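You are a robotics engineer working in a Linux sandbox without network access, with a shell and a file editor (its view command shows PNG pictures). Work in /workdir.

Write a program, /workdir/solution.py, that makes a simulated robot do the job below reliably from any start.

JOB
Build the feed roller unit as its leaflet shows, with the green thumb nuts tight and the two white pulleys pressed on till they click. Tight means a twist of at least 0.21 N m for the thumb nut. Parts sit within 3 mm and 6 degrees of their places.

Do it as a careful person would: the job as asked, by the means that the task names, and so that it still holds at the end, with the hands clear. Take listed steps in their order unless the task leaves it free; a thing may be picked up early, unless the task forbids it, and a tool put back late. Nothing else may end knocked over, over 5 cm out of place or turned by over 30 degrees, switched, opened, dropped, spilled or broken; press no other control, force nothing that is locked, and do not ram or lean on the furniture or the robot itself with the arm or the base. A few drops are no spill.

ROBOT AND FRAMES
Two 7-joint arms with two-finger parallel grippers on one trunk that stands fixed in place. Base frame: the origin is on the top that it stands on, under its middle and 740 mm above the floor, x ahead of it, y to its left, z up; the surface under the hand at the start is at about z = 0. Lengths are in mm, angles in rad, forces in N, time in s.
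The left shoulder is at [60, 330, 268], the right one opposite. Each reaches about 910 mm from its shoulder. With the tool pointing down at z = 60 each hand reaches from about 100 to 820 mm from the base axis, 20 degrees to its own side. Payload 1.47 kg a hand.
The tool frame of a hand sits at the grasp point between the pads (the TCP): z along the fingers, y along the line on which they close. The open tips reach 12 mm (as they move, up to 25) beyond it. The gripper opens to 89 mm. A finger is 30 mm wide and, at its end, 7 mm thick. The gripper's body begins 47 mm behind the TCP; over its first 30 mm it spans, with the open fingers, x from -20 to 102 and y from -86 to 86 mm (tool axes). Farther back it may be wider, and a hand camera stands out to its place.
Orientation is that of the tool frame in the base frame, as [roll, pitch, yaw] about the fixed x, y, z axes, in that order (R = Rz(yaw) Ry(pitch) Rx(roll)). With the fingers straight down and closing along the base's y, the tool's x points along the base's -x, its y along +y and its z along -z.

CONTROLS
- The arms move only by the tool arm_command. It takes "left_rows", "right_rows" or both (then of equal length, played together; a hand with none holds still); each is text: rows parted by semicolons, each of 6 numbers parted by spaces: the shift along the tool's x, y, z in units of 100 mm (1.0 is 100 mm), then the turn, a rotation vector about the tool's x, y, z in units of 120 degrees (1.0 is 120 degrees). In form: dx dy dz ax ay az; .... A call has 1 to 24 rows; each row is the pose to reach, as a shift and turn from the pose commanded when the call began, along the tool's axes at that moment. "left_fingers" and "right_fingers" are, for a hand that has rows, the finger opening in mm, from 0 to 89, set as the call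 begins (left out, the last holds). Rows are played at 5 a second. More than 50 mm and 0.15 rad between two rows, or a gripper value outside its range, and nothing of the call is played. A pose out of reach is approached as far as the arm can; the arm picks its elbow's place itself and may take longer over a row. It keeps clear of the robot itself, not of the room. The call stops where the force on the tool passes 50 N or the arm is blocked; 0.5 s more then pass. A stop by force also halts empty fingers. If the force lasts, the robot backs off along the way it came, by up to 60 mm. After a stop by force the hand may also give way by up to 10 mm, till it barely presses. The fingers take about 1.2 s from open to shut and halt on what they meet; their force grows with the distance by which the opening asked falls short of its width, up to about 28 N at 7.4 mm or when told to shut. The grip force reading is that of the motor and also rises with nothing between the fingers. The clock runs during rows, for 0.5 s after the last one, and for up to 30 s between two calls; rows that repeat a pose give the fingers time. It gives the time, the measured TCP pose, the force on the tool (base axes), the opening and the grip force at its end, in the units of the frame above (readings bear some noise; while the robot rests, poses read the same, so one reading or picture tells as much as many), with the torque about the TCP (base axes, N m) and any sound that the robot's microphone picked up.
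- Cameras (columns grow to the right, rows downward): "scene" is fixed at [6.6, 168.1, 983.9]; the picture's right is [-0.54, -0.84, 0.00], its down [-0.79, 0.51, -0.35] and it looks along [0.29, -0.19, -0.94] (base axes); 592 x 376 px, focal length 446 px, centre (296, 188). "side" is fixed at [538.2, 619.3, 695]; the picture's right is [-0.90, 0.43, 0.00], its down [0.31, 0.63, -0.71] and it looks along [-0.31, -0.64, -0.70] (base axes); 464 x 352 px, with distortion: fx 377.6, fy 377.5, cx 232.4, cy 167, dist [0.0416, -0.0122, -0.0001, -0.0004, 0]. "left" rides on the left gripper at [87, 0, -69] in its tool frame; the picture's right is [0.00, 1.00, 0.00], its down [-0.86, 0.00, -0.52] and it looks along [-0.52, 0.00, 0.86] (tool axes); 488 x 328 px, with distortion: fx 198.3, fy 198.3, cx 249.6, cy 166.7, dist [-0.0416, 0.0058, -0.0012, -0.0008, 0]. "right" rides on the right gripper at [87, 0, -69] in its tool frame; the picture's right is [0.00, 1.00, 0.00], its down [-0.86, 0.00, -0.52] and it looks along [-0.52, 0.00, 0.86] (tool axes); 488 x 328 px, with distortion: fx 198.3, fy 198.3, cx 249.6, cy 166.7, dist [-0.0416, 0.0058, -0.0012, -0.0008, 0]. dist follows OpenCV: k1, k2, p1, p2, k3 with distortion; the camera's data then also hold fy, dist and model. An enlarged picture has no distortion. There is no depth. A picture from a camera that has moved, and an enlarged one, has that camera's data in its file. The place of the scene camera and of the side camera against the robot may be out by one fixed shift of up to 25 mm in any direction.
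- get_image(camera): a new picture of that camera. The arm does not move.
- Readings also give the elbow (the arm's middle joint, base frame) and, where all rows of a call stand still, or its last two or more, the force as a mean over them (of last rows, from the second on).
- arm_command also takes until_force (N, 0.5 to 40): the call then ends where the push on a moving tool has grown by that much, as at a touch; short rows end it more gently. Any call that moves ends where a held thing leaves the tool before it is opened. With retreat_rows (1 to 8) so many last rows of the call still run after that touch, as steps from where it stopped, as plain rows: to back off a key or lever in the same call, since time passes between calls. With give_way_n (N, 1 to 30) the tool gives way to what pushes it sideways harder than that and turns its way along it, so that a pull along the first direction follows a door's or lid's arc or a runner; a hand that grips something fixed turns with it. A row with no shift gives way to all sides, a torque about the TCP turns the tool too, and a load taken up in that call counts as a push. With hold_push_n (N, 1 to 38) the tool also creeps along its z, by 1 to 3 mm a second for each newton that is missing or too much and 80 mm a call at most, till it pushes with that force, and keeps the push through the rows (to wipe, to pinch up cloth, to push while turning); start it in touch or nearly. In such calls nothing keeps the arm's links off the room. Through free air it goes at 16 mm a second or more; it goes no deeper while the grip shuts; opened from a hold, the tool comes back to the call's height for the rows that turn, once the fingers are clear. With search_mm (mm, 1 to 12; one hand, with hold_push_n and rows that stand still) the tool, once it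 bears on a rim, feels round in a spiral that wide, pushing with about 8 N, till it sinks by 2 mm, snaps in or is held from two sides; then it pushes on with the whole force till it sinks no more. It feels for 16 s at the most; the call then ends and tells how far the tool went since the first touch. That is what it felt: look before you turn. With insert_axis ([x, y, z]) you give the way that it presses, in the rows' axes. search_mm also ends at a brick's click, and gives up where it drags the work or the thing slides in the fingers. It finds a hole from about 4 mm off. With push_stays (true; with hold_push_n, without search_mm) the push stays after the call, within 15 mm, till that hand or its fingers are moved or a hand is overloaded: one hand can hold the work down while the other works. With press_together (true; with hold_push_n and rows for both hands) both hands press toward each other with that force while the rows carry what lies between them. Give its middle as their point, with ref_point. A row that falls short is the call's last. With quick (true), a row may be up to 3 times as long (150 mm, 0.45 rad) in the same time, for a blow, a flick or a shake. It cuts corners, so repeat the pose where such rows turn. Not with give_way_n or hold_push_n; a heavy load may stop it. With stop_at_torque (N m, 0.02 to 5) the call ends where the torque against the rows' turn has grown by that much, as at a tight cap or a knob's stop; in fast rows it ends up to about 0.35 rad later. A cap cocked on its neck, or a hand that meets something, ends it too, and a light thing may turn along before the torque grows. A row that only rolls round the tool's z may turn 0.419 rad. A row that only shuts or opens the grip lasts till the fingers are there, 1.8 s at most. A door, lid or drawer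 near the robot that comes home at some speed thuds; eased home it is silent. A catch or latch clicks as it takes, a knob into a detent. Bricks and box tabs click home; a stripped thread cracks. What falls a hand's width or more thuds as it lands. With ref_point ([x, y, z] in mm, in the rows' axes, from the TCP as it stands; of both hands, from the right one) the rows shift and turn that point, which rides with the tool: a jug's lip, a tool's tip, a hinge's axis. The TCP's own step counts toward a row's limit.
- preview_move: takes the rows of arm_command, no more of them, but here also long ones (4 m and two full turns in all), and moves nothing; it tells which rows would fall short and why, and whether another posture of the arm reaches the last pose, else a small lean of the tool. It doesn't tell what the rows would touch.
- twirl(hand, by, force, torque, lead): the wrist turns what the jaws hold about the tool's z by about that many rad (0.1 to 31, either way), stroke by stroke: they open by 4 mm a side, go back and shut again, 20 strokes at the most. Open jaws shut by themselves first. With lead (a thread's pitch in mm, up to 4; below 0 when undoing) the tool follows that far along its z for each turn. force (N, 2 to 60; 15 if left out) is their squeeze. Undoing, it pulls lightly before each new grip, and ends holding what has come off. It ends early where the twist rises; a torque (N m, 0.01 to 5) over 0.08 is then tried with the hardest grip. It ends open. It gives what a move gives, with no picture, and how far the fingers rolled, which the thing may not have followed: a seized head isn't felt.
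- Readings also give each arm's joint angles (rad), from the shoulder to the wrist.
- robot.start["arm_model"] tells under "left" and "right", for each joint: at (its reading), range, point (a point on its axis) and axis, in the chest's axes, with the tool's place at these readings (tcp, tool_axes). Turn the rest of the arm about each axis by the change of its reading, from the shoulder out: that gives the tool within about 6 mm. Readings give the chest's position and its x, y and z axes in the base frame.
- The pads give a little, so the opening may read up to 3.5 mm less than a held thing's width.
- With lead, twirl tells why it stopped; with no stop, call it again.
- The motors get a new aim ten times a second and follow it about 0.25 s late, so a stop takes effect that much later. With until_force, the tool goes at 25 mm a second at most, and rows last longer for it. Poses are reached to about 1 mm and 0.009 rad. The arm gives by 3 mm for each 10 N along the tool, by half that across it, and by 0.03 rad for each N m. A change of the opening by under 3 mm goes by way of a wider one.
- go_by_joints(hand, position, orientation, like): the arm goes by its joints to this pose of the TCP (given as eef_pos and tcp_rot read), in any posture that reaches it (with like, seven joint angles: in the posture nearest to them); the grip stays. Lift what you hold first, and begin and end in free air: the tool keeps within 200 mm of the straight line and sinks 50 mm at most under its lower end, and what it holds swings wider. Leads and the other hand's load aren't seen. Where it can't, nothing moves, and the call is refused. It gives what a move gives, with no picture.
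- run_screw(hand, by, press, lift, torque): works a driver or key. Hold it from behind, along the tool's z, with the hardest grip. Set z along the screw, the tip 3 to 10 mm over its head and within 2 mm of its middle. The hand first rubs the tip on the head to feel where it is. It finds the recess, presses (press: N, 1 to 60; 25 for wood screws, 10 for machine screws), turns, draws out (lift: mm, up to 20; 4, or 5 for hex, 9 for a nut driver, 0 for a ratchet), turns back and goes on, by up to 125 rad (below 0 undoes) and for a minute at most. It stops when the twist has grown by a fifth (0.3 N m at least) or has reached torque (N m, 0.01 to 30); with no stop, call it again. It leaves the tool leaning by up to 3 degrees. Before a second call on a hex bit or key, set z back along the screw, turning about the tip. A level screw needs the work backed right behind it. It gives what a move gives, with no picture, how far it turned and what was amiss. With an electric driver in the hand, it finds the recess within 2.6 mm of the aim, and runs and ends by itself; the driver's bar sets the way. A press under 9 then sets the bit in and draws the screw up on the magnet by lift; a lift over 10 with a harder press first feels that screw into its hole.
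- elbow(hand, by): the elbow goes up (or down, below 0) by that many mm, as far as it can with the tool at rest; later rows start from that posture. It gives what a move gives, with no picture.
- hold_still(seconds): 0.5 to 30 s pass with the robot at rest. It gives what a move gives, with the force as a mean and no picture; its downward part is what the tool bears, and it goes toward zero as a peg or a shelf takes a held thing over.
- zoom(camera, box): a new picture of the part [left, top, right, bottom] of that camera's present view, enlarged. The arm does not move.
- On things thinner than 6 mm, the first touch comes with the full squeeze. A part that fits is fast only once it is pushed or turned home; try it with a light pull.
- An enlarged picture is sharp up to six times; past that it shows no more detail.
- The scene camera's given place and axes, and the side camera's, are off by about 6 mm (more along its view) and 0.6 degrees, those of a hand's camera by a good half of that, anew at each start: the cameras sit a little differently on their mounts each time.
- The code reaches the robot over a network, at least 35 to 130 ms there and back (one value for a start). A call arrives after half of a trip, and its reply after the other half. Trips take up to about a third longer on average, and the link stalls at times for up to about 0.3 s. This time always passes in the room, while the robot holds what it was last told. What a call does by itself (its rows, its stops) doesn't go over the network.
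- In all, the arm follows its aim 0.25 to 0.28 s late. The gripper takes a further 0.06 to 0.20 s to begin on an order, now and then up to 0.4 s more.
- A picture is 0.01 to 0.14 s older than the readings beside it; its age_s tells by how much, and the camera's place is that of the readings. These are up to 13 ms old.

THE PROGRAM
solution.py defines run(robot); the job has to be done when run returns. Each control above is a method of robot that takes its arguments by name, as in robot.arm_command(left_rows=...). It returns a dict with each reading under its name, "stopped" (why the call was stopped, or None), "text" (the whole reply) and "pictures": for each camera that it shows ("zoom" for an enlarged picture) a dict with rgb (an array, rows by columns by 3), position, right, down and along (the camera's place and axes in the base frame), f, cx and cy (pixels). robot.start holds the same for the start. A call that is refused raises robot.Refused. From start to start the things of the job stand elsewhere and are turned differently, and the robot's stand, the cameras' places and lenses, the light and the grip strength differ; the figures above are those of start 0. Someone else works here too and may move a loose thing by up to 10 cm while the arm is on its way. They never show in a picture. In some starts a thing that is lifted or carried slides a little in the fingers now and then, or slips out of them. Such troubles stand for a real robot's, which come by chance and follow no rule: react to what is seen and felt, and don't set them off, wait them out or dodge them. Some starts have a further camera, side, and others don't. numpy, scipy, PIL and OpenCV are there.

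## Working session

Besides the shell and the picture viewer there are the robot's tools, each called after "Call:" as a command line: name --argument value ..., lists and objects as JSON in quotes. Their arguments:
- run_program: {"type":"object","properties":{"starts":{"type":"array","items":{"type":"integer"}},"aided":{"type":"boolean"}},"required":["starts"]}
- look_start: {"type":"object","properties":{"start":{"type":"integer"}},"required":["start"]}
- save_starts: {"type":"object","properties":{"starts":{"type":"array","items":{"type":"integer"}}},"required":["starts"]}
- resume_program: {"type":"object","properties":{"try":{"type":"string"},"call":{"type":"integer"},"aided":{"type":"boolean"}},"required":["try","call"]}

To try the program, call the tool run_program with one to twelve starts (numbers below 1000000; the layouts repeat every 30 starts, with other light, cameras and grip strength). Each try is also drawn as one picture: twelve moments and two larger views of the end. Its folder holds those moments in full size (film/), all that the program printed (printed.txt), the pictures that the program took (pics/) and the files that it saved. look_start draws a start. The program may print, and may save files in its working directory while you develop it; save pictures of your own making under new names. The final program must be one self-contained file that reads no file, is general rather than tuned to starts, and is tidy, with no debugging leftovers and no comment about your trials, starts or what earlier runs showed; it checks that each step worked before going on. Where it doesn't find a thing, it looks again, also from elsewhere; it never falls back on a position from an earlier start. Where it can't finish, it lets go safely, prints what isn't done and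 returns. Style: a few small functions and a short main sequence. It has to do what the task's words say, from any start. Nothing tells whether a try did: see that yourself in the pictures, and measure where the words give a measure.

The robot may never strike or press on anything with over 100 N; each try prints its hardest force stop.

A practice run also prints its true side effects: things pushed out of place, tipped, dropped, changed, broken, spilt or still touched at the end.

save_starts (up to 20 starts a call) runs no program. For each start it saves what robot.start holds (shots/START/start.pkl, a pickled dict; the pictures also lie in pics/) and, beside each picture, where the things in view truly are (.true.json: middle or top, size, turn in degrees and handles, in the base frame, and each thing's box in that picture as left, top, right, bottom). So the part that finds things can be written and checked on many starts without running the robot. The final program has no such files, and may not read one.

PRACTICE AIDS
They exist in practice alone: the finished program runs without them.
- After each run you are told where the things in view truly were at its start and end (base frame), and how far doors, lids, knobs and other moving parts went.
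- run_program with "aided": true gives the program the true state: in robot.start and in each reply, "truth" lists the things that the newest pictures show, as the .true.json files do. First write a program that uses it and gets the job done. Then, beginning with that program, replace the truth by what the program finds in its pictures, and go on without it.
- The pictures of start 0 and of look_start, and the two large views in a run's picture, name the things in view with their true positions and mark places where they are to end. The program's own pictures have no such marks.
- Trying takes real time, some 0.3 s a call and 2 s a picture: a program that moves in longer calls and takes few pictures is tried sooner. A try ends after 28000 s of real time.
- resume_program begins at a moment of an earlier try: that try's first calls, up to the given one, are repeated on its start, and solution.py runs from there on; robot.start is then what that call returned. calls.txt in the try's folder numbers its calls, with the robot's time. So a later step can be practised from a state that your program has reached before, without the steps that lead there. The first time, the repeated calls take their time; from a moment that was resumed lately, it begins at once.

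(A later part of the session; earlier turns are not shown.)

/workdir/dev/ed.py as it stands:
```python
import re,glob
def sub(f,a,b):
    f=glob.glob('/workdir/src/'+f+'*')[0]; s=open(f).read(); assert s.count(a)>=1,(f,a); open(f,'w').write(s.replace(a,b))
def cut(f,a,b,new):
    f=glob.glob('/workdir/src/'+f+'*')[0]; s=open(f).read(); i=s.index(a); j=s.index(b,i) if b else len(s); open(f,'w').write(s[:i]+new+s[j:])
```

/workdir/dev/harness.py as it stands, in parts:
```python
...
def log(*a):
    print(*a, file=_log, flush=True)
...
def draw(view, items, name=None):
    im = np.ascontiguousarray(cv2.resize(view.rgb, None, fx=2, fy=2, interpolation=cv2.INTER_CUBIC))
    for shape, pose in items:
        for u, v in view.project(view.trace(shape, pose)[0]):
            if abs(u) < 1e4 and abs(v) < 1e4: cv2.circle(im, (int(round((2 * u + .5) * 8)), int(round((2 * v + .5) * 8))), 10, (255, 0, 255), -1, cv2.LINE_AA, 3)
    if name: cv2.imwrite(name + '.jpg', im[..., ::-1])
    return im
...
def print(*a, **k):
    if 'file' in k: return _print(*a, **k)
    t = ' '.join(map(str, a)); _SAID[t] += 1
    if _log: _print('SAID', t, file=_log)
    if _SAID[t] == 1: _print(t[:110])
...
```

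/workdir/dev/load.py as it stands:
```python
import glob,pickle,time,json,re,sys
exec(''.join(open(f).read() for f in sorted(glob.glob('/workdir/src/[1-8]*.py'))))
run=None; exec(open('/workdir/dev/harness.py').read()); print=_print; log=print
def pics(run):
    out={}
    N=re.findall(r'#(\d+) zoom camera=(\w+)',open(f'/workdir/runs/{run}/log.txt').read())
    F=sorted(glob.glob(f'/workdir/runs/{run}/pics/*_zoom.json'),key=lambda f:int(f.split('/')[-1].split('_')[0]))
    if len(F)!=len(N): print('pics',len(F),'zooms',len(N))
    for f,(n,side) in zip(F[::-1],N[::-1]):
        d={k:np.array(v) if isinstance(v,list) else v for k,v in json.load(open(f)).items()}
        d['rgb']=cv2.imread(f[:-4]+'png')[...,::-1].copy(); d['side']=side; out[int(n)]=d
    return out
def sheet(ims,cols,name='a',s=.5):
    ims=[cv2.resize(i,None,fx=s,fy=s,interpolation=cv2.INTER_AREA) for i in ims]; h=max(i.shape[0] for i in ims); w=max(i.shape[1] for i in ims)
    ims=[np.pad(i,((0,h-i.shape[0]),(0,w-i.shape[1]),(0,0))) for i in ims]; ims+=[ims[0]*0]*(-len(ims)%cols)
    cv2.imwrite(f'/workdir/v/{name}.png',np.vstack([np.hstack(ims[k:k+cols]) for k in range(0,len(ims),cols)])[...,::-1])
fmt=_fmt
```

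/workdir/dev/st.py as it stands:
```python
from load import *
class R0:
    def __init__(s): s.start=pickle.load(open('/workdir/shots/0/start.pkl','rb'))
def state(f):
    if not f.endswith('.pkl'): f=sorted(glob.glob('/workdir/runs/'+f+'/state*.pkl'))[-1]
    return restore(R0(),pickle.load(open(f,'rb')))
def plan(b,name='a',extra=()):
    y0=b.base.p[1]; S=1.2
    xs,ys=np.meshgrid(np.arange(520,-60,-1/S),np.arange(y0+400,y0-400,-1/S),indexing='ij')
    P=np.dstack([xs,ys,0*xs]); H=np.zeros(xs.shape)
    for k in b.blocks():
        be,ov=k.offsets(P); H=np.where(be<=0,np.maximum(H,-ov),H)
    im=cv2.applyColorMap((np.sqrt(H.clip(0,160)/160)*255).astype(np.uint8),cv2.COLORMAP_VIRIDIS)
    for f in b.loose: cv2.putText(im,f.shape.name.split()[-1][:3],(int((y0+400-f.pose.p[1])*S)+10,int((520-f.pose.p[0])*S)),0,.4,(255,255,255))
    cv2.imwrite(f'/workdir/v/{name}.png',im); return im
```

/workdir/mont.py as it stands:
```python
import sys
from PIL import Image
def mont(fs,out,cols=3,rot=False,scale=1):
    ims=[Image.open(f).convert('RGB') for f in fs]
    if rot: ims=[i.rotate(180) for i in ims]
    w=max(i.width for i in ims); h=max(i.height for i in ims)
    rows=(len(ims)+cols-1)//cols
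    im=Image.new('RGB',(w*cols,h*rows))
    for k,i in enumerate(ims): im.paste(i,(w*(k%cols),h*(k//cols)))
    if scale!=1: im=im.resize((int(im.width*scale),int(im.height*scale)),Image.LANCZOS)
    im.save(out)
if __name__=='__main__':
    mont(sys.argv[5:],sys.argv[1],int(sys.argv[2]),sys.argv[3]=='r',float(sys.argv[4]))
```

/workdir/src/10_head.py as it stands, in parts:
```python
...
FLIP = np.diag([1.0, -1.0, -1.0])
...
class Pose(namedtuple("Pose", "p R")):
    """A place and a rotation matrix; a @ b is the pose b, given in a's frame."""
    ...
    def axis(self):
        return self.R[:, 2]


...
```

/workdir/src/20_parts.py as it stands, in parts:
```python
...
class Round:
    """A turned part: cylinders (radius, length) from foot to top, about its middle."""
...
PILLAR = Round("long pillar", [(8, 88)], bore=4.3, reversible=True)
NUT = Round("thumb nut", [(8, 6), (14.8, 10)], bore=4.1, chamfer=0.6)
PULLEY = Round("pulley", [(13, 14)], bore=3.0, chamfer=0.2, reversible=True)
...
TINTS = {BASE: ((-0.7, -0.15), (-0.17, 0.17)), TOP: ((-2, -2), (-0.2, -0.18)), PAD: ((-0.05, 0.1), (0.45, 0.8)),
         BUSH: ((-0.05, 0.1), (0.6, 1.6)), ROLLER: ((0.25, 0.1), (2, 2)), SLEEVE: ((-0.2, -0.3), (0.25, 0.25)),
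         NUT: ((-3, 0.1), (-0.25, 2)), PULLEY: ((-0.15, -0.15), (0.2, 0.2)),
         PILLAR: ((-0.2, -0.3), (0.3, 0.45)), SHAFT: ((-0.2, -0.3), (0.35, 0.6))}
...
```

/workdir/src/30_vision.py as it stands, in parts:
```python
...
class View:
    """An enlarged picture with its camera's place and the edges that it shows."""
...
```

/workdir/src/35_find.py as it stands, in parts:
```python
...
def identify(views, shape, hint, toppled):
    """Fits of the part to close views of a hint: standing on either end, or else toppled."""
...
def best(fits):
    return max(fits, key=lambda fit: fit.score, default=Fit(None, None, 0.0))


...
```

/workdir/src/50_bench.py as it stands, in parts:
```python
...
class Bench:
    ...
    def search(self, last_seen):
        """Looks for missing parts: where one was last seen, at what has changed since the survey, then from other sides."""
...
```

```bash
cd /workdir && awk '/#561 /,/#686 /' runs/021_start14/log.txt | grep -v -E 'zoom|go_by|base plate' | sed 's/  */ /g; s/T \[[^]]*\]//' | cut -c1-210 | grep -v 'hints_in' | head -120
```

```text
 #561 arm_command left_rows=2:[ 0. 0. 30.01 0. 0. 0. ] -> t1037 p [260.6, -25.2, 189.8] F [-0.5, -0.3, -0.9]  w 28.9 28.3 
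 fits in_hand [nut [260.5 -25.4 165.2] t0/57 s0.71 | nut [260.5 -25.4 165.2] t0/57 s0.71]
 held [-0.15 -0. 24.56] -> [ 0.29 0. -0. ] [-0. 0.2 -0. ]
 #563 arm_command until_force=8 left_rows=2:[-0.21 -0. 23. 0. -0.2 0. ] -> t1039 p [260.5, -24.6, 166.5] F [-0.1, 0.3, -1.0]  w 28.9 27.9 
 #564 arm_command until_force=5 give_way_n=1.5 left_rows=5:[ 0.05 0. 14.7 0. 0. 0. ] -> t1041 p [261.6, -25.0, 154.0] F [1.1, 0.2, -0.1]  w 28.9 27.9 stopped in row 5: F changed by as much as was asked; the com
== enter left [260.8 -25.1 145.4] ax[ 0. 0.2 -57.3] 13.00 -> True cpu0 #564
 #565 twirl hand=left by=31 force=15 torque=0.28 lead=1.25 -> t1103 p [261.6, -23.9, 149.6] F [0.0, 0.0, 0.5]  w 44.6 0.1 {'fingers rolled': 17.802, 'strokes': 7}
 #566 arm_command left_rows=1:[0. 0.01 1.17 0. 0. 0. ] -> t1104 p [261.4, -23.6, 148.3] F [-0.6, 0.1, 0.1]  w 44.6 0.1 
 #567 twirl hand=left by=31 force=15 torque=0.28 lead=1.25 -> t1165 p [261.8, -24.0, 145.3] F [-0.3, 0.9, -0.5]  w 44.6 0.0 {'fingers rolled': 15.708, 'strokes': 6}
 #568 twirl hand=left by=31 force=15 torque=0.28 lead=1.25 -> t1200 p [261.5, -24.0, 144.4] F [0.3, 1.0, -0.9]  w 44.6 0.0 the twist at the wrist rose to the torque asked for {'fingers rolled': 4.52, 'strokes':
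 #569 arm_command left_rows=1:[0. 0. 0. 0. 0. 0.] left_fingers=53.6 -> t1201 p [261.5, -24.0, 144.3] F [0.0, 0.7, -0.2]  w 53.4 0.1 
 #570 arm_command left_rows=4:[ -0.33 0.17 -30. 0. 0. 0. ] -> t1202 p [261.3, -23.6, 174.6] F [-0.9, 0.7, -0.1]  w 53.4 0.2 
 #571 arm_command left_rows=2:[ -0.44 0.23 -40.33 0. 0. 0. ] -> t1203 p [261.2, -24.1, 214.2] F [0.3, -0.5, 0.5]  w 53.4 0.1 
 fits inspect nut [260.5 -25.2 121. ] t0/-93 s0.64
HEIGHT thumb nut [-0.31 -0.02 0.17]
== fit -> True cpu4 #577
>> fit thumb nut -66.00
== direct_grip nut [ 188. -144.2 8.4] t0/-65 s0.71 thumb nut -66.00 [0] -> grip 2.8 left pitch 0 tool [ 188. -144.2 33.3] tilt 0 yaw 180 held [ 0. 0. 24.9] cpu1 #577
>> clasp nut [ 188. -144.2 8.4] t0/-65 s0.71 grip 2.8 left pitch 0 tool [ 188. -144.2 33.3] tilt 0 yaw 180 held [ 0. 0. 24.9]
 #579 arm_command left_rows=7:[ -0.03 -0.06 131.43 0. 0. 0. ] -> t1218 p [188.2, -144.7, 83.5] F [-0.8, -0.2, -0.3]  w 53.4 0.1 
 #580 arm_command left_rows=1:[0. 0. 0. 0. 0. 0.] left_fingers=37.6 -> t1219 p [188.1, -144.6, 83.5] F [0.3, 0.4, 0.4]  w 37.3 0.1 
 #582 arm_command until_force=6 left_rows=3:[ 1.27 -2.16 30. 0. 0. 0. ] -> t1221 p [186.8, -146.0, 52.6] F [0.2, 0.3, 0.8]  w 37.3 0.1 
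 #583 arm_command until_force=6 left_rows=4:[-0. 0. 20. 0. 0. 0.] -> t1222 p [186.7, -146.8, 33.3] F [-1.0, -0.3, -0.1]  w 37.3 0.1 
 #584 arm_command left_rows=1:[0. 0. 0. 0. 0. 0.] left_fingers=0.0 -> t1224 p [186.8, -146.8, 33.4] F [-0.5, 0.7, 0.9]  w 29.4 27.7 
 fits clasp nut [ 186.7 -146.4 8.4] t0/-65 s0.77
== clasp -> None cpu0 #584
 #585 arm_command left_rows=4:[ 0.01 0.01 -25. 0. 0. 0. ] -> t1225 p [187.4, -146.3, 58.6] F [0.5, 0.5, -1.3]  w 29.4 27.7 
 #586 arm_command left_rows=6:[ 0.03 0.07 -161.51 0. 0. 0. ] -> t1227 p [186.7, -146.5, 219.6] F [-0.5, -0.1, -0.5]  w 26.5 0.8 {'heard': 'thud'}
SAID the thumb nut slipped out of the fingers
 #588 arm_command left_rows=1:[0. 0. 0. 0. 0. 0.] left_fingers=9.1 -> t1229 p [189.1, -147.2, 219.9] F [0.1, 0.1, -0.2]  w 10.0 0.0 
 #589 arm_command left_rows=4:[ -0.12 -0.02 -30. 0. 0. 0. ] -> t1231 p [189.1, -146.8, 249.6] F [-0.7, 0.3, 1.2]  w 10.0 0.0 
 fits inspect nut [ 260.8 -157.4 116. ] t0/-135 s0.26
!! fit the thumb nut is not on the unit
SAID the thumb nut is not on the unit
>> search nut [ 188. -144.2 8.4] t0/-65 s0.71
 #611 arm_command left_rows=1:[ 0. 0. 14.06 0. 0. 0. ] -> t1263 p [175.8, -148.3, 200.9] F [0.0, -0.3, 0.4]  w 10.0 0.1 
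 #613 arm_command left_rows=1:[ 0. 0. -11.49 0. 0. 0. ] -> t1264 p [175.8, -147.4, 212.2] F [0.1, 0.0, 0.0]  w 10.0 0.0 
 #615 arm_command left_rows=1:[ 0. 0. 11.49 0. 0. 0. ] -> t1268 p [190.8, -119.4, 200.4] F [0.4, -0.3, 0.5]  w 10.0 0.0 
 #617 arm_command left_rows=1:[ 0. 0. -11.49 0. 0. 0. ] -> t1270 p [190.6, -118.7, 211.8] F [0.0, 0.1, 0.7]  w 10.0 0.2 
 #619 arm_command left_rows=1:[ 0. 0. 11.49 0. 0. 0. ] -> t1273 p [207.0, -129.7, 201.6] F [0.2, 0.9, -0.4]  w 10.0 0.2 
 #621 arm_command left_rows=1:[ 0. 0. -15.4 0. 0. 0. ] -> t1274 p [206.4, -129.0, 215.6] F [0.1, -0.7, -0.6]  w 10.0 0.0 
 #623 arm_command left_rows=3:[-18.27 0. 41.03 0. 0. 0. ] -> t1277 p [194.0, -26.9, 172.0] F [0.6, 0.3, 0.6]  w 10.0 0.1 
 fits examine nut [ 198.5 -161.5 31.1] t180/-5 s0.19
== examine nut [ 188. -144.2 8.4] t0/-65 s0.71 -> None cpu3 #624
 #625 arm_command left_rows=6:[ 64.6 0. -145.09 0. 0. 0. ] -> t1280 p [194.0, -26.8, 329.7] F [-0.7, 0.9, -1.4]  w 10.0 0.1 
 #634 arm_command right_rows=1:[ 0. 0. 13.04 0. 0. 0. ] -> t1308 p [118.9, 66.7, 202.3] F [-0.3, -0.5, -0.6]  w 48.7 0.0 
 fits examine nut [108.5 81.5 8. ] t0/94 s0.63
== examine nut [110.9 80.6 12. ] t180/0 s0.44 -> nut [108.5 81.5 8. ] t0/94 s0.62 cpu37 #641
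== search -> None cpu52 #641
>> fit thumb nut -66.00
== direct_grip nut [108.5 81.5 8. ] t0/94 s0.62 thumb nut -66.00 [0] -> grip 2.3 left pitch 0 tool [108.5 81.5 33. ] tilt 0 yaw -96 held [ 0. 0. 24.9] cpu1 #641
>> clasp nut [108.5 81.5 8. ] t0/94 s0.62 grip 2.3 left pitch 0 tool [108.5 81.5 33. ] tilt 0 yaw -96 held [ 0. 0. 24.9]
 #642 arm_command right_rows=6:[ 63.96 0. -143.65 0. 0. 0. ] -> t1351 p [137.0, -29.9, 330.2] F [-1.1, -0.2, 0.0]  w 48.7 0.0 
 #645 arm_command left_rows=4:[-0.08 0.01 77.18 0. 0. 0. ] -> t1361 p [108.6, 81.8, 83.2] F [0.5, 0.1, -0.5]  w 10.0 0.0 
 #646 arm_command left_rows=1:[0. 0. 0. 0. 0. 0.] left_fingers=37.6 -> t1362 p [108.5, 81.8, 83.3] F [0.0, -0.6, -0.1]  w 38.3 0.0 
 #648 arm_command until_force=6 left_rows=3:[ 1.9 0.77 30. 0. 0. 0. ] -> t1364 p [106.9, 80.8, 53.1] F [0.4, -0.2, 0.3]  w 38.3 0.2 
 #649 arm_command until_force=6 left_rows=4:[-0.02 0. 20. 0. 0. 0. ] -> t1365 p [107.7, 79.9, 32.8] F [-0.6, 0.1, 0.5]  w 38.3 0.1 
 #650 arm_command left_rows=1:[0. 0. 0. 0. 0. 0.] left_fingers=0.0 -> t1367 p [107.7, 79.9, 33.0] F [-0.4, 0.6, 0.8]  w 29.3 27.3 
 fits clasp nut [107.5 79.7 8. ] t0/94 s0.57
== clasp -> None cpu0 #650
 #651 arm_command left_rows=4:[ 0.03 -0. -25. 0. 0. 0. ] -> t1368 p [108.0, 80.0, 58.6] F [-0.6, 0.0, -0.5]  w 29.3 27.3 
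 #652 arm_command left_rows=6:[ 0.16 -0.03 -161.65 0. 0. 0. ] -> t1370 p [107.1, 79.8, 219.3] F [0.0, -0.5, -1.3]  w 29.3 28.1 
 #654 arm_command left_rows=2:[ 0. 0. 30.02 0. 0. 0. ] -> t1373 p [261.1, -156.3, 189.3] F [0.1, 0.6, -0.8]  w 29.3 28.4 
 fits in_hand [nut [ 261.1 -156.7 164.5] t0/12 s0.50 | nut [ 261.1 -156.7 164.5] t0/12 s0.50]
 held [ 0.28 0. 24.76] -> [ 0.04 -0.25 -0. ] [-0. 0.04 -0. ]
 #656 arm_command until_force=8 left_rows=2:[-0.03 0.25 23. 0. -0.04 0. ] -> t1375 p [260.5, -156.9, 165.9] F [1.1, -0.3, -0.5]  w 29.3 28.3 
 #657 arm_command until_force=5 give_way_n=1.5 left_rows=5:[ 0.01 0. 14.7 0. 0. 0. ] -> t1376 p [260.8, -157.5, 152.3] F [-0.4, -0.3, -0.7]  w 29.3 27.5 
== enter left [ 260.6 -156.8 145.6] ax[ 0. 0. -57.3] 13.00 -> True cpu0 #657
 #658 twirl hand=left by=31 force=15 torque=0.28 lead=1.25 -> t1396 p [261.8, -156.7, 149.4] F [0.5, 0.4, -0.1]  w 16.4 28.0 the grip shut on nothing {'fingers rolled': 1.92, 'strokes': 2}
 #659 arm_command left_rows=1:[0. 0. 0. 0. 0. 0.] left_fingers=25.4 -> t1398 p [261.8, -156.7, 149.3] F [0.1, 0.9, 0.4]  w 24.8 0.0 
 #660 arm_command left_rows=4:[ 0.06 0.02 -30. 0. 0. 0. ] -> t1399 p [261.9, -156.5, 178.9] F [0.3, -0.1, 0.1]  w 24.8 0.1 
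 #661 arm_command left_rows=2:[ 0.07 0.02 -35.34 0. 0. 0. ] -> t1400 p [262.0, -156.0, 214.9] F [0.7, -1.1, 1.2]  w 24.8 0.1 
 fits inspect nut [ 260. -157.3 115.7] t0/-59 s0.53
HEIGHT thumb nut [-0.66 -0.13 -5.15]
>> redo nut [ 260. -157.3 115.7] t0/-59 s0.53 thumb nut -66.00
>> clasp nut [ 260. -157.3 115.7] t0/-59 s0.53 grip 3.5 right pitch 0 tool [ 260. -157.3 141.7] tilt 0 yaw 54 held [ 0. 0. 25.9]
 #668 arm_command left_rows=1:[ -5.92 0. -27.84 0. 0. 0. ] -> t1410 p [271.5, -158.3, 328.3] F [-0.6, 0.1, -0.7]  w 24.8 0.0 
 #671 arm_command right_rows=2:[-0. 0.01 20.51 0. 0. 0. ] -> t1419 p [260.8, -157.2, 191.7] F [-0.5, 0.6, -0.2]  w 48.7 0.0 
 #672 arm_command right_rows=1:[0. 0. 0. 0. 0. 0.] right_fingers=37.6 -> t1420 p [260.8, -157.2, 191.6] F [-0.2, -0.3, -0.5]  w 37.5 0.1 
 #674 arm_command until_force=6 right_rows=3:[ 2.18 0.19 30. 0. 0. 0. ] -> t1422 p [261.8, -155.7, 161.5] F [-0.2, 0.0, 0.4]  w 37.5 0.1 
 #675 arm_command until_force=6 right_rows=4:[-0. 0. 20. 0. 0. 0.] -> t1424 p [260.8, -155.5, 141.5] F [0.5, 0.7, 0.2]  w 37.5 0.1 
 #676 arm_command right_rows=1:[0. 0. 0. 0. 0. 0.] right_fingers=0.0 -> t1425 p [260.9, -155.5, 141.6] F [0.4, -0.2, -0.1]  w 29.0 28.0 
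 fits clasp nut [ 261.5 -155.6 115.7] t0/-59 s0.64
== clasp -> None cpu0 #676
 #677 twirl hand=right by=31 force=15 torque=0.28 lead=1.25 -> t1489 p [260.6, -156.3, 140.6] F [-0.2, -0.6, 0.1]  w 44.5 0.1 {'fingers rolled': 19.548, 'strokes': 7}
 #678 arm_command right_rows=1:[0. 0. 0. 0. 0. 0.] right_fingers=53.5 -> t1490 p [260.6, -156.3, 140.6] F [-0.3, 1.5, -0.4]  w 53.3 0.0 
 #679 arm_command right_rows=4:[ 0. -0.32 -30. 0. 0. 0. ] -> t1492 p [260.3, -156.2, 170.9] F [0.1, -0.3, 0.1]  w 53.3 0.0 
== redo -> None cpu1 #679
 #680 arm_command right_rows=2:[ 0. -0.47 -44.13 0. 0. 0. ] -> t1493 p [260.6, -157.1, 214.3] F [0.0, -0.1, -0.7]  w 53.3 0.2 
```

```bash
cd /workdir && cat dev/x_map.py | head -30; grep -h 'preview_move' runs/*/log.txt | head -5 | cut -c1-400; grep -rh 'preview' runs/00*/printed.txt | head -3 | cut -c1-600; python3 -c "
import pickle;s=pickle.load(open('shots/11/start.pkl','rb'));print(s['text'][:1500]); print(s['arm_model']['left'].keys())"
```

```text
def run(robot):
    import re
    bench = Bench(robot); bench.fixtures = []
    L, R = bench.arms
    for arm in bench.arms: bench.park(arm)
    out = []
    def line(arm, centre, th, z, pitch, roll, tag):
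        Rm = pointing_down(th * DEG, -pitch * DEG) @ spin(Z * roll * DEG)
        rs = np.arange(270, 50, -10.0)
        poses = [Pose(centre * LEVEL + r * heading(th * DEG) + Z * z, Rm) for r in rs]
        rows = [np.r_[st.p / 100, turn_between(np.eye(3), st.R) / (120 * DEG)] for st in (arm.aim.inverse() @ p for p in poses)]
        r = robot._r.preview_move(**{arm.side + '_rows': '; '.join(' '.join('%.4f' % v for v in row) for row in rows)})
        txt = r.get(arm.side + ' hand would fall short', '')
        out.append((tag, th, z, pitch, roll, txt, r['text'] if len(out) < 60 else ''))
    for tag, arm, centre, ths in (('other', L, R.shoulder, (90, 45, 0)), ('mast', L, 0 * X, (0, 60)), ('own', R, R.shoulder, (90, 0, -80))):
        if tag == 'own': bench.park(L)
        for th in ths:
            for roll in (0, 90, 160, -90):
                start = Pose(centre * LEVEL + 290 * heading(th * DEG) + Z * 330, pointing_down(th * DEG) @ spin(Z * roll * DEG))
                if tag == 'mast' and th: start = start.moved(60 * X)
                if not arm.swing(start): continue
                for z in (35, 110, 200, 300):
                    for pitch in (0, 25, 50):
                        line(arm, centre, th, z, pitch, roll, tag)
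    _pk.dump(out, open('map.pkl', 'wb'))
clock: 0.0
left_eef_pos: [354.3, 399.5, 328.5]
left_tcp_rot: [3.141, 0.0, -3.142]
left_force: [-0.1, -0.1, -0.3]
left_wrist_torque: [-0.02, 0.0, -0.01]
left_grip_width: 88.6
left_finger_force: 0.1
left_joint angles: [-0.909, -0.702, 0.468, 2.281, 0.297, 1.51, 2.583]
left_elbow: [-12.8, 192.8, 522.2]
right_eef_pos: [389.2, -42.2, 313.8]
right_tcp_rot: [3.141, 0.0, 3.141]
right_force: [-0.2, -0.1, -0.6]
right_wrist_torque: [-0.02, -0.03, 0.01]
right_grip_width: 88.5
right_finger_force: 0.0
right_joint angles: [0.648, -0.143, 0.066, 1.951, 0.01, 1.333, -2.431]
right_elbow: [63.3, -320.8, 565.3]
chest position: [0.0, 0.0, 268.0]
chest axes: [[1.0, 0.0004, 0.0], [-0.0004, 1.0, 0.0], [0.0, 0.0, 1.0]]
dict_keys(['at', 'range', 'point', 'axis', 'slides', 'tcp', 'tool_axes'])
```

View /workdir/runs/021_start14/0641_examine.jpg

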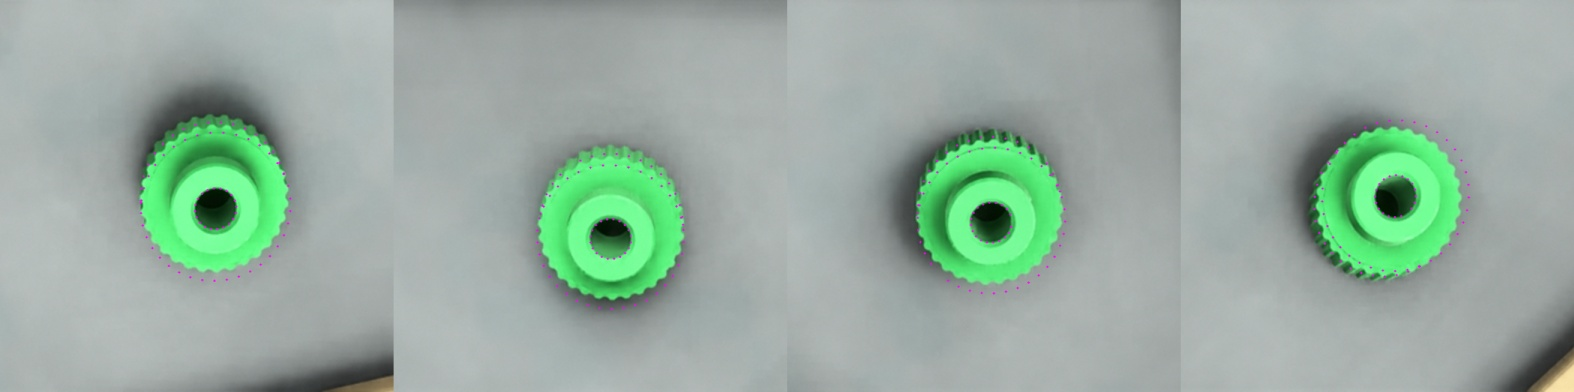

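```bash
cd /workdir/dev && cat > t_x.py <<'EOF'
from st import *
run='021_start14'; b=state(run); P=pics(run); A={a.side:a for a in b.arms}
ns=[n for n in P if 626<n<=641]; print(ns,[P[n]['position'].round() for n in ns])
V=[View(P[n],260,A[P[n]['side']].error,A[P[n]['side']].grey) for n in sorted(ns)[-4:]]
hint=Pose(np.array([110.9,80.6,12]),FLIP)
for k in (2,4):
    F=identify(V[:k],NUT,hint,False)
    for f in F: print(k,fmt(f))
up=best([f for f in F if f.pose.axis[2]<0])
sheet([draw(v,[(NUT,up.pose)])[100:560,250:730] for v in V],4,'a',.8)
EOF
python3 t_x.py
```

```text
[641, 639, 637, 635, 632, 630, 628] [array([102.,   7., 272.]), array([120., 156., 271.]), array([187.,  72., 271.]), array([ 36.,  89., 272.]), array([ 402., -109.,  500.]), array([ 392., -329.,  500.]), array([141.,  -8., 500.])]
2 nut [108.5  81.5   8. ] t180/-108 s0.61
2 nut [108.5  81.4   2. ] t0/11 s0.46
2 nut [108.5  81.5   8. ] t180/-118 s0.61
2 nut [108.5  81.5   8. ] t0/-164 s0.62
2 nut [106.8  81.6  16.9] t180/12 s0.49
2 nut [111.4  81.5  15.1] t0/-35 s0.43
4 nut [108.5  81.5   7.9] t180/-123 s0.62
4 nut [108.5  81.5   2.1] t0/71 s0.47
4 nut [108.5  81.5   7.9] t180/-120 s0.62
4 nut [108.5  81.5   8. ] t0/91 s0.62
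4 nut [105.1  81.8  18.4] t180/166 s0.42
4 nut [103.7  81.1  15.4] t0/29 s0.38
```

View /workdir/v/a.png

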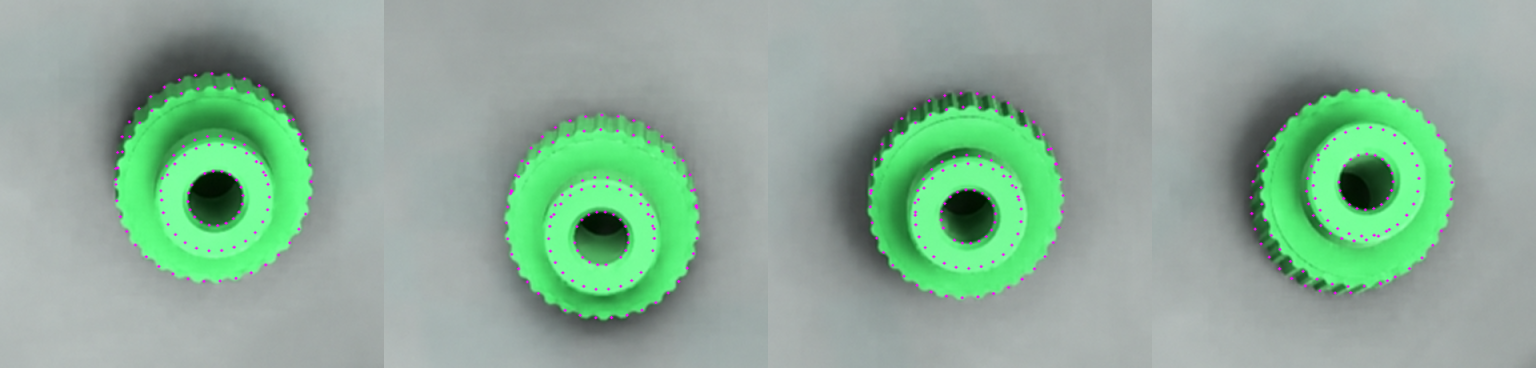

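```bash
cd /workdir/dev && cat > t_x.py <<'EOF'
from st import *
cases=[('021_start14',641,[110.9,80.6,12],4)]
for run in sorted(glob.glob('../runs/021_*')):
    for l in open(run+'/log.txt'):
        m=re.match(r'== examine nut \[(.*?)\].*-> nut \[(.*?)\] (t\d+)/.* #(\d+)',l)
        if m and run.split('/')[-1] in('021_start1','021_start13','021_start5','021_start8'): cases.append((run.split('/')[-1],int(m[4]),np.array(m[1].split(),float),2))
for run,n,p,k in cases[:9]:
    b=state(run); P=pics(run); A={a.side:a for a in b.arms}
    V=[View(P[m],260,A[P[m]['side']].error,A[P[m]['side']].grey) for m in sorted(m for m in P if m<=n)[-k:]][:2]
    out=[]
    for r,R in ((8.8,14.8),(9,14.8),(9.3,14.8),(9,14.4),(9,15.1)):
        N=Round("thumb nut", [(r, 6), (R, 10)], bore=4.1, chamfer=0.6); TINTS[N]=TINTS[NUT]
        F=identify(V,N,Pose(np.array(p,float),FLIP),False)
        out.append('%.2f/%.2f'%tuple(best([f for f in F if f.pose.axis[2]*s>0]).score for s in (1,-1)))
    print(run,n,out)
EOF
python3 t_x.py; cd ..; ls runs/01[0-3]*/map.pkl; python3 -c "
import pickle,glob
m=pickle.load(open(glob.glob('runs/*/map.pkl')[-1],'rb')); print(len(m)); print(m[0]); print(m[7])"
```

```text
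021_start14 641 ['0.62/0.74', '0.62/0.76', '0.62/0.67', '0.56/0.67', '0.57/0.70']
021_start1 169 ['0.66/0.43', '0.66/0.43', '0.66/0.43', '0.62/0.36', '0.62/0.39']
021_start1 204 ['0.75/0.42', '0.75/0.42', '0.75/0.42', '0.62/0.38', '0.64/0.39']
021_start1 616 ['0.75/0.43', '0.75/0.43', '0.75/0.43', '0.65/0.39', '0.63/0.38']
021_start1 690 ['0.78/0.42', '0.78/0.42', '0.78/0.42', '0.66/0.39', '0.64/0.40']
021_start13 148 ['0.74/0.43', '0.74/0.43', '0.74/0.43', '0.66/0.39', '0.64/0.44']
021_start13 174 ['0.67/0.40', '0.67/0.40', '0.67/0.41', '0.61/0.38', '0.57/0.39']
021_start13 956 ['0.76/0.43', '0.76/0.43', '0.76/0.43', '0.68/0.42', '0.66/0.43']
021_start5 139 ['0.78/0.43', '0.78/0.43', '0.78/0.43', '0.68/0.37', '0.61/0.39']
336
('other', 90, 35, 0, 0, 'row 1, 2, 3, 4, 5, 6, 7, 8, 9, 10, 11, 12, 13, 14, 15, 16, 17, 18, 19, 20, 21, 22 (row 1: joint 1, 7 at its end (1 is at the shoulder); short by 47.0 mm and 0.0 rad; no clear posture reaches the last pose from here)', 'left hand would fall short: row 1, 2, 3, 4, 5, 6, 7, 8, 9, 10, 11, 12, 13, 14, 15, 16, 17, 18, 19, 20, 21, 22 (row 1: joint 1, 7 at its end (1 is at the shoulder); short by 47.0 mm and 0.0 rad; no clear posture reaches the last pose from here)')
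('other', 90, 200, 25, 0, 'row 16, 17, 18, 19, 20, 21, 22 (row 16: joint 1, 7 at its end (1 is at the shoulder); short by 7.0 mm and 0.0 rad; no clear posture reaches the last pose from here)', 'left hand would fall short: row 16, 17, 18, 19, 20, 21, 22 (row 16: joint 1, 7 at its end (1 is at the shoulder); short by 7.0 mm and 0.0 rad; no clear posture reaches the last pose from here)')ls: cannot access 'runs/01[0-3]*/map.pkl': No such file or directory
```

```bash
cd /workdir && PYTHONPATH=dev python3 - <<'EOF'
from ed import *
sub('20','[(8, 6), (14.8, 10)]','[(9, 6), (14.8, 10)]')
import pickle,glob,re
from collections import defaultdict
m=pickle.load(open(glob.glob('runs/*/map.pkl')[-1],'rb'))
T=defaultdict(list)
for tag,th,z,pitch,roll,txt,_ in m:
    g=re.search(r'\(row (\d+): (.*?); short by ([\d.]+)',txt)
    if g:
        why='B' if 'body' in g[2] else 'O' if 'other' in g[2] else 'S' if 'itself' in g[2] else 'j'
        s='%3d%s'%(280-10*int(g[1])+float(g[3]),why)
    else: s=' ok '
    T[tag,th,roll].append(s)
print('cols: z 35,110,200,300 x pitch 0,25,50')
for k,v in T.items(): print('%-18s'%(k,),' | '.join(' '.join(v[i:i+3]) for i in range(0,12,3)))
EOF
```

```text
cols: z 35,110,200,300 x pitch 0,25,50
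('other', 90, 0)   317j 308B 426B | 248j 204j 364B | 202j 127j 292B | 183j  92j  78O
('other', 90, 90)  299B 316B 335B | 154O 121B 266B | 154O 119O 102O | 136O 103O  84O
('other', 90, 160) 163B 276B 316B | 169O 121O 278B | 171O 115O  81O | 176O 124O  74O
('other', 90, -90) 299B 440B 490B | 154O 384B 425B | 154O 315B 350B | 136O 103O 271B
('other', 45, 0)   144O  89B  91B | 149O 104O  76B | 163O 122O 102O | 172O 142O 142O
('other', 45, 90)  159B 135B 121B | 153O 122B 110B | 185O 149O 137O | 200O 163O 146O
('other', 45, 160) 172B 125B  87B | 161O 174O 124O | 229O 183O 134O | 227O 174O 136O
('other', 45, -90) 159O 135B 121B | 159O 122B 110B | 198O 161O 149O | 205O 168O 153O
('mast', 0, 0)      71B  ok   ok  |  ok   ok   ok  |  ok   ok   ok  |  ok   ok   ok 
('mast', 0, 90)    115B 107B  76B |  86B  66B  ok  |  64B  ok   ok  |  ok   ok   ok 
('mast', 0, 160)   116B  72B  64B |  72B  ok   ok  |  ok   ok   ok  |  ok   ok   ok 
('mast', 0, -90)   115B 107B  76B |  86B  66B  ok  |  64B  ok   ok  |  ok   ok   ok 
('mast', 60, 0)    466B 473B 477B | 397B 404B 410B | 327B 329B 338B |  ok   ok   ok 
('mast', 60, 90)   347j 379B 332B | 304B 315B 306B |  ok  292B 295B |  ok   ok   ok 
('mast', 60, 160)  347j 392B 449B | 278j 374B 387B |  ok  308B 319B |  ok   ok   ok 
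('mast', 60, -90)  488B 484B 482B | 410B 413B 415B | 332B 329B 339B |  ok   ok   ok 
('own', 90, 0)     299B 308B 424B | 131j  84B 362B | 124B  78B 292B |  79B  78B  ok 
('own', 90, 90)    299B 316B 335B | 169B 120B 266B | 156B 119B 103B | 118B 103B  ok 
('own', 90, 160)   206B 276B 315B | 172B 123B 276B | 160B 119B  77B |  79B  71B  74B
('own', 90, -90)   299B 440B 490B | 169B 382B 425B | 156B 315B 350B | 120B 103B 271B
('own', 0, 0)      181j  95j  87B | 130j  85B  76B | 126B  79B  69B |  76B  77B  ok 
('own', 0, 90)     181j 139B 126B | 155B 128B 115B | 158B 120B 105B | 122B 104B  ok 
('own', 0, 160)    208j 128B 102B | 171j 122B  87B | 161B 120B  77B |  78B  89B  71B
('own', 0, -90)    179j 139B 126B | 171B 128B 115B | 157B 120B 105B | 120B 102B  ok 
('own', -80, 0)    180j  95j  84B | 130j  83B  76B | 138B  81B  68B |  70B  75B  ok 
('own', -80, 90)   179j 125B 113B | 155B 122B 111B | 158B 120B 105B | 123B 104B  ok 
('own', -80, 160)  208j 117B  96B | 170j 122B  90B | 174B 120B  77B | 100B  89B  70B
('own', -80, -90)  180j 125B 113B | 155B 122B 111B | 159B 122B 107B | 123B 104B  ok 
```

```bash
cd /workdir && grep -E '^>> clasp|out of reach|REFUSED' runs/021_start11/log.txt | tail -24 | sed 's/F \[.*w [0-9.]* [0-9.-]* *//; s/  */ /g; s/{.*the arm can.//; s/.*s0\... grip/grip/' | cut -c1-190; python3 - <<'EOF'
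import pickle,numpy as np
for s in (0,11,25,13):
    st=pickle.load(open(f'/workdir/shots/{s}/start.pkl','rb')); m=st['arm_model']['left']
    print(s,st['chest position'],np.round(m['point'][0]),np.round(m['point'][1]),np.round(m['range'],2).tolist() if s==0 else '')
EOF
python3 mont.py v/a.png 2 n 1.3 shots/11/pics/000_scene.png runs/021_start11/film/*1*.png 2>&1 | tail -1; ls runs/021_start11/film
```

```text
grip 3.3 right pitch 0 tool [436.1 214.5 42.8] tilt 0 yaw 168 held [ 0. 0. 28.3]
grip 2.8 left pitch 40 tool [156.9 370.2 35.7] tilt 40 yaw 24 held [12. 0. 23.9]
 #481 arm_command left_rows=4:[50.21 0.04 59.7 0. 0. 0. ] -> t960 p [159.0, 369.9, 99.9] (row 4: the arm would meet the robot's body; short by 15.0 mm and 0.0 rad)"}
grip 5.3 right pitch 30 tool [161. 365.6 35. ] tilt 30 yaw -12 held [ 4. 0. 26.9]
 #487 go_by_joints hand=right position=[187.98 359.9 353.6 ] orientation=[ 3.14 0.4 -0.21] REFUSED it found no way there; nothing moved
grip 5.8 left pitch 40 tool [163.6 365. 34.1] tilt 40 yaw -12 held [ 6. 0. 26.9]
 #491 arm_command left_rows=5:[56.77 -0.03 67.49 0. 0. 0. ] -> t991 p [162.9, 364.5, 173.7] (row 1: the arm would meet the robot's body; short by 19.0 mm and 0.0 rad)"}
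grip 6.6 right pitch -50 tool [163.5 362.2 34. ] tilt 50 yaw 156 held [-10. 0. 25.9]
 #497 go_by_joints hand=right position=[248.67 324.38 353.23] orientation=[-3.14 -0.4 2.72] REFUSED it found no way there; nothing moved
grip 9.3 left pitch 30 tool [154.7 370.2 37.1] tilt 30 yaw 36 held [10. 0. 25.9]
 #501 arm_command left_rows=3:[21.2 0.03 36.63 0. 0. 0. ] -> t1022 p [153.8, 369.4, 103.1] (row 3: the arm would meet the robot's body; short by 16.0 mm and 0.0 rad)"}
grip 9.0 left pitch -60 tool [163.1 359. 32. ] tilt 60 yaw 144 held [-12. 0. 23.9]
 #507 arm_command left_rows=5:[108.54 -0.1 45.89 0.03 37.14 0. ] -> t1040 p [172.7, 353.3, 186.3] (row 5: the arm would meet the robot's body; short by 12.0 mm and 0.07 rad)"}
 #511 arm_command left_rows=9:[ -79.62 -128.31 69.33 0. 0. 0. ] -> t1047 p [177.1, 373.1, 100.2] (row 8: the arm would meet the robot's body; short by 8.0 mm and 0.0 rad)"}
grip 9.9 right pitch 40 tool [160.3 361.1 35.4] tilt 40 yaw -36 held [ 8. 0. 26.9]
 #516 go_by_joints hand=right position=[211.1 324.3 344.6] orientation=[ 3.14 0.4 -0.63] REFUSED it found no way there; nothing moved
grip 11.1 right pitch -60 tool [163.1 359. 32. ] tilt 60 yaw 144 held [-12. 0. 23.9]
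 #518 arm_command right_rows=5:[108.54 -0.1 45.89 0.03 37.14 0. ] -> t1076 p [231.1, 308.8, 345.0] (row 2: the arm would meet the other arm; short by 13.0 mm and 0.07 rad)'}
grip 11.6 left pitch -60 tool [152.6 381.1 38.2] tilt 60 yaw -96 held [-18. 0. 25.9]
 #522 arm_command left_rows=5:[108.45 0.16 45.85 -0.06 37.09 0. ] -> t1096 p [156.8, 398.8, 126.6] (row 5: the arm would meet the robot's body; short by 19.0 mm and 0.105 rad)"}
 #526 arm_command left_rows=7:[-25.8 129.24 30.58 0. 0. 0. ] -> t1102 p [176.0, 380.7, 94.5] (row 6: the arm would meet the robot's body; short by 6.0 mm and 0.0 rad)"}
grip 13.1 left pitch 40 tool [160.3 361.1 35.4] tilt 40 yaw -36 held [ 8. 0. 26.9]
 #531 arm_command left_rows=3:[-57.82 0.07 24.45 -0.02 -17.14 -0. ] -> t1119 p [172.3, 351.8, 196.5] (row 3: the arm would meet the robot's body; short by 15.0 mm and 0.07 rad)"}
 #535 arm_command left_rows=9:[ -9.28 76.32 152.38 0. 0. 0. ] -> t1126 p [180.9, 363.1, 101.1] (row 8: the arm would meet the robot's body; short by 7.0 mm and 0.0 rad)"}
0 [0.1, 0.1, 267.9] [ 60. 330.   0.] [ 60. 330.   0.] [[-3.05, 3.05], [-2.02, 2.06], [-3.05, 3.05], [-0.05, 3.16], [-3.05, 3.05], [-1.66, 3.11], [-3.05, 3.05]]
11 [0.0, 0.0, 268.0] [ 60. 330.   0.] [ 60. 330.   0.] 
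25 [0.2, 0.0, 268.1] [ 60. 330.   0.] [ 60. 330.   0.] 
13 [0.0, -0.0, 268.1] [ 60. 330.   0.] [ 60. 330.   0.] 
00_0s.png
01_41s.png
02_72s.png
03_108s.png
04_162s.png
05_272s.png
06_345s.png
07_483s.png
08_672s.png
09_876s.png
10_972s.png
11_1133s.png
```

```bash
cd /workdir && grep -E '^(>> (clasp|restage|put_back|redo|search)|== (enter|examine)|SAID)|heard' runs/021_start13/log.txt | awk '/#62[0-9] /{f=1} f' | sed 's/ ax\[[^]]*\]//g; s/  */ /g; s/F \[.*w / w /; s/\[ /[/g; s/ \]/]/g' | cut -c1-170 | head -48; for s in 3 9 11 12 14; do grep -B9 -A1 -m1 '!! clasp.*not in the fingers' runs/021_start$s/log.txt | grep -E '>> clasp|fingers=0|fits' | sed 's/  */ /g; s/T \[[^]]*\]//' | cut -c1-170;  grep -A60 -m1 '!! clasp.*not in the fingers' runs/021_start$s/log.txt | grep -m2 '== examine' | cut -c1-150; done
```

```text
 #351 arm_command right_rows=1:[0. 0. 0. 0. 0. 0.] right_fingers=0.0 -> t784 p [296.7, -100.6, 43.4] F [-0.3, -0.4, -0.2]  w 0.1 20.7 
 fits clasp roller [297.3 -99.7 19.1] t0/-14 s0.80
== examine roller [296.9 -99.9  19.1] t0/-14 s0.83 -> None cpu2 #362
== examine roller [224.  -39.9  15. ] t0/0 s0.65 -> roller [224.1 -39.7  19.8] t0/6 s0.84 cpu1 #370
>> clasp roller [ 430.6 -115.1 10.4] t0/64 s0.91 grip 10.4 right pitch 0 tool [ 430.6 -115.1 34.4] tilt 0 yaw 84 held [ 0. 0. 23.9]
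 #357 arm_command right_rows=1:[0. 0. 0. 0. 0. 0.] right_fingers=0.0 -> t721 p [430.5, -115.1, 34.6] F [-0.3, -0.2, 0.0]  w 0.0 22.3 
 fits clasp roller [ 430.3 -115.3 10.4] t0/64 s0.87
== examine roller [ 430.6 -115.1   10.4] t0/64 s0.91 -> None cpu2 #369
== examine roller [384.  -81.7  15. ] t0/0 s0.63 -> roller [384.  -80.8  11.2] t0/93 s0.87 cpu1 #375
>> clasp roller [406.8 125.3 10.3] t0/-26 s0.83 grip 10.2 right pitch 0 tool [406.9 125.3 34.2] tilt 0 yaw -0 held [ 0. 0. 23.9]
 #382 arm_command right_rows=1:[0. 0. 0. 0. 0. 0.] right_fingers=0.0 -> t778 p [404.5, 127.1, 35.5] F [-0.8, 0.4, 0.7]  w 0.0 19.5 
 fits clasp roller [404.6 126.5 10.3] t0/-26 s0.89
== examine roller [406.8 125.3  10.3] t0/-26 s0.83 -> None cpu3 #395
== examine roller [434.6  69.7  15. ] t0/0 s0.75 -> roller [435.6  69.9  10.3] t0/83 s0.87 cpu1 #402
>> clasp sleeve [79.9 50.5 14.6] t0/21 s0.93 grip 3.5 right pitch 0 tool [79.9 50.5 42.9] tilt 0 yaw 36 held [ 0. 0. 28.3]
 #399 arm_command right_rows=1:[0. 0. 0. 0. 0. 0.] right_fingers=0.0 -> t777 p [79.2, 49.5, 42.2] F [0.7, 1.1, 0.2]  w 0.1 17.3 
 fits clasp sleeve [79.5 49.9 14.6] t0/21 s0.90
== examine sleeve [79.9 50.5 14.6] t0/21 s0.93 -> None cpu20 #415
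== examine sleeve [-6.9 79.6 19. ] t0/0 s0.65 -> sleeve [-7.4 80.5 13.5] t0/-32 s0.75 cpu1 #424
 #357 arm_command right_rows=1:[0. 0. 0. 0. 0. 0.] right_fingers=0.0 -> t687 p [108.2, 46.5, 44.1] F [0.0, -0.1, 0.2]  w 0.2 20.4 
 fits clasp sleeve [107.8 46.2 15.2] t0/-29 s0.90
== examine sleeve [107.4  46.2  15.2] t0/-29 s0.90 -> None cpu21 #368
== examine sleeve [128.2 109.2  19. ] t0/0 s0.55 -> sleeve [127.4 111.3  14.4] t0/-44 s0.80 cpu1 #376
```

```bash
cd /workdir && awk '/#610 /{f=1} f' runs/021_start13/log.txt | grep -E '^(>> (clasp|restage|put_back|redo|search)|== (enter|examine)|SAID)|heard' | sed 's/ ax\[[^]]*\]//g; s/  */ /g; s/F \[.*w / w /; s/\[ /[/g; s/ \]/]/g' | cut -c1-150 | head -40; awk '/#921 /,/#935 /' runs/021_start13/log.txt | sed 's/  */ /g; s/T \[[^]]*\]//' | cut -c1-190
```

```text
== enter left [260.9 509. 131.6] 23.00 -> True cpu0 #610
>> clasp nut [121.7 631.5 7.8] t0/-83 s0.74 grip 1.7 left pitch 0 tool [121.7 631.5 32.8] tilt 0 yaw 96 held [0. 0. 24.9]
SAID the thumb nut slipped out of the fingers
 #630 arm_command left_rows=1:[0. 0. 0. 0. 0. 0.] left_fingers=9.1 -> t1216 p [123.0, 631.6, 221.9]  w 10.2 0.1 {'heard': 'thud, thud'}
SAID the thumb nut is not on the unit
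>> search nut [121.7 631.5 7.8] t0/-83 s0.74
== examine nut [121.7 631.5 7.8] t0/-83 s0.74 -> None cpu3 #658
== examine nut [-99.3 401.7 18.8] t90/-75 s0.22 -> None cpu3 #727
== examine nut [-99.8 265.3 18.8] t90/-90 s0.38 -> None cpu2 #752
== examine nut [-247.2 -44.4 18.8] t90/75 s0.24 -> None cpu5 #790
>> restage nut [156.5 379.3 15.5] t0/-100 s0.66
>> clasp nut [156.5 379.3 15.5] t0/-100 s0.66 grip 3.9 left pitch 40 tool [161. 377.3 43.] tilt 40 yaw -24 held [13.9 0. 24.2]
SAID the left arm cannot bring the thumb nut to its place
>> put_back left
>> search nut [156.5 379.3 15.5] t0/-100 s0.66
== examine nut [156.5 379.3 15.5] t0/-100 s0.66 -> None cpu3 #825
== examine nut [13.5 471.4 18.8] t90/-120 s0.31 -> None cpu3 #837
== examine nut [-108. 223.9 18.8] t90/90 s0.30 -> None cpu3 #855
== examine nut [68.6 485.9 18.8] t90/-150 s0.24 -> None cpu3 #888
== examine nut [314. 713. 18.8] t90/-15 s0.23 -> None cpu3 #897
== examine nut [-100.3 403.8 18.8] t90/90 s0.36 -> None cpu4 #929
 #932 go_by_joints hand=left position=[399.91 372.7 431.7] orientation=[3.14 0. 1.57] -> t1754 p [400.2, 372.4, 432.7]  w 25.0 0.6 {'heard': 'thud'}
SAID the thumb nut slipped out of the fingers
>> search nut [156.5 379.3 15.5] t0/-100 s0.66
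== examine nut [156.5 379.3 15.5] t0/-100 s0.66 -> None cpu3 #950
== examine nut [404.6 364.2 12.] t0/0 s0.43 -> nut [404. 365.1 7.6] t0/169 s0.76 cpu1 #956
== examine nut [-108.6 223.4 18.8] t90/90 s0.31 -> None cpu3 #964
== examine nut [-99.1 406. 18.8] t90/90 s0.24 -> None cpu3 #1031
== examine nut [-100.1 266.4 18.8] t90/-90 s0.39 -> None cpu4 #1054
== examine nut [-253. -43. 18.8] t90/75 s0.28 -> None cpu6 #1100
>> clasp nut [404. 365.1 7.6] t0/169 s0.76 grip 2.3 left pitch 0 tool [404. 365.1 32.6] tilt 0 yaw -0 held [0. 0. 24.9]
== enter left [260.3 575.7 146.3] 13.00 -> True cpu0 #1114
>> search None
== examine nut [-107.8 224.3 18.8] t90/90 s0.27 -> None cpu2 #1157
== examine nut [-91.6 407.6 18.8] t90/-90 s0.20 -> None cpu3 #1210
SAID RuntimeError: time cap
SAID done 14 calls 1231 clock 2622.1 real 4000 cpu 789
 #921 go_by_joints hand=left position=[-99.02 584.76 227.25] orientation=[-3.14 -0.4 -1.57] -> t1729 p [-98.8, 585.2, 226.6] F [0.3, 0.7, -0.7]  w 28.7 27.9 
 #922 arm_command left_rows=2:[45.13 0. 19.08 0. 13.08 0. ] -> t1730 p [-98.5, 537.2, 228.2] F [0.0, 0.6, -0.1]  w 28.7 27.6 
 #923 arm_command left_rows=3:[-26.11 0. 35.94 0. 0. 0. ] -> t1732 p [-98.4, 536.6, 183.1] F [0.2, 0.1, -1.2]  w 28.7 28.0 
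 #924 zoom camera=left box=[209 83 293 139]
 #925 arm_command left_rows=2:[-39.64 0. -28.8 -0. -13.08 0. ] -> t1734 p [-98.5, 585.0, 183.2] F [-0.1, -0.1, -1.7]  w 28.7 28.2 
 #926 go_by_joints hand=left position=[-132.69 496.84 189.44] orientation=[-3.14 -0.21 -2.09] -> t1736 p [-132.7, 497.0, 189.6] F [0.8, -0.3, 0.1]  w 28.7 28.2 
 #927 zoom camera=left box=[141 72 238 137]
 #928 go_by_joints hand=left position=[-72.91 462.48 204.44] orientation=[-3.14 -0.21 -1.57] -> t1737 p [-73.0, 462.4, 205.0] F [-0.2, -0.2, -0.9]  w 28.7 27.8 
 #929 zoom camera=left box=[225 79 316 139]
 fits examine nut [-113.3 409.6 10.3] t0/138 s0.17
== examine nut [-100.3 403.8 18.8] t90/90 s0.36 -> None cpu4 #929
 #930 go_by_joints hand=left position=[ 59.91 670.41 451.34] orientation=[3.14 0.21 1.57] -> t1742 p [60.6, 670.8, 451.9] F [0.0, -0.3, -0.4]  w 28.7 27.7 
 #931 zoom camera=left box=[145 38 354 179]
== hints_in <<run_path>.View object at 0x7f015a9271b0> -> [] cpu8 #931
 #932 go_by_joints hand=left position=[399.91 372.7 431.7 ] orientation=[3.14 0. 1.57] -> t1754 p [400.2, 372.4, 432.7] F [0.2, 0.1, 0.3]  w 25.0 0.6 {'heard': 'thud'}
 #933 zoom camera=left box=[134 22 365 177]
== hints_in <<run_path>.View object at 0x7f015a926210> -> [nut [404.5 352.7 12. ] t0/0 s0.15] cpu3 #933
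 #934 go_by_joints hand=left position=[121.52 51.11 415.04] orientation=[ 3.14 -0.21 1.31] -> t1758 p [399.8, 372.8, 431.8] F [0.6, 0.5, 0.5]  w 0.0 22.1 stopped: the held thing left the too
!! search the thumb nut slipped out of the fingers
SAID the thumb nut slipped out of the fingers
>> search nut [156.5 379.3 15.5] t0/-100 s0.66
 #935 go_by_joints hand=left position=[103.98 554.6 216.44] orientation=[ 3.14 -0.4 -1.05] -> t1764 p [103.9, 554.6, 217.1] F [0.1, 0.7, 0.1]  w 0.0 22.2 
```

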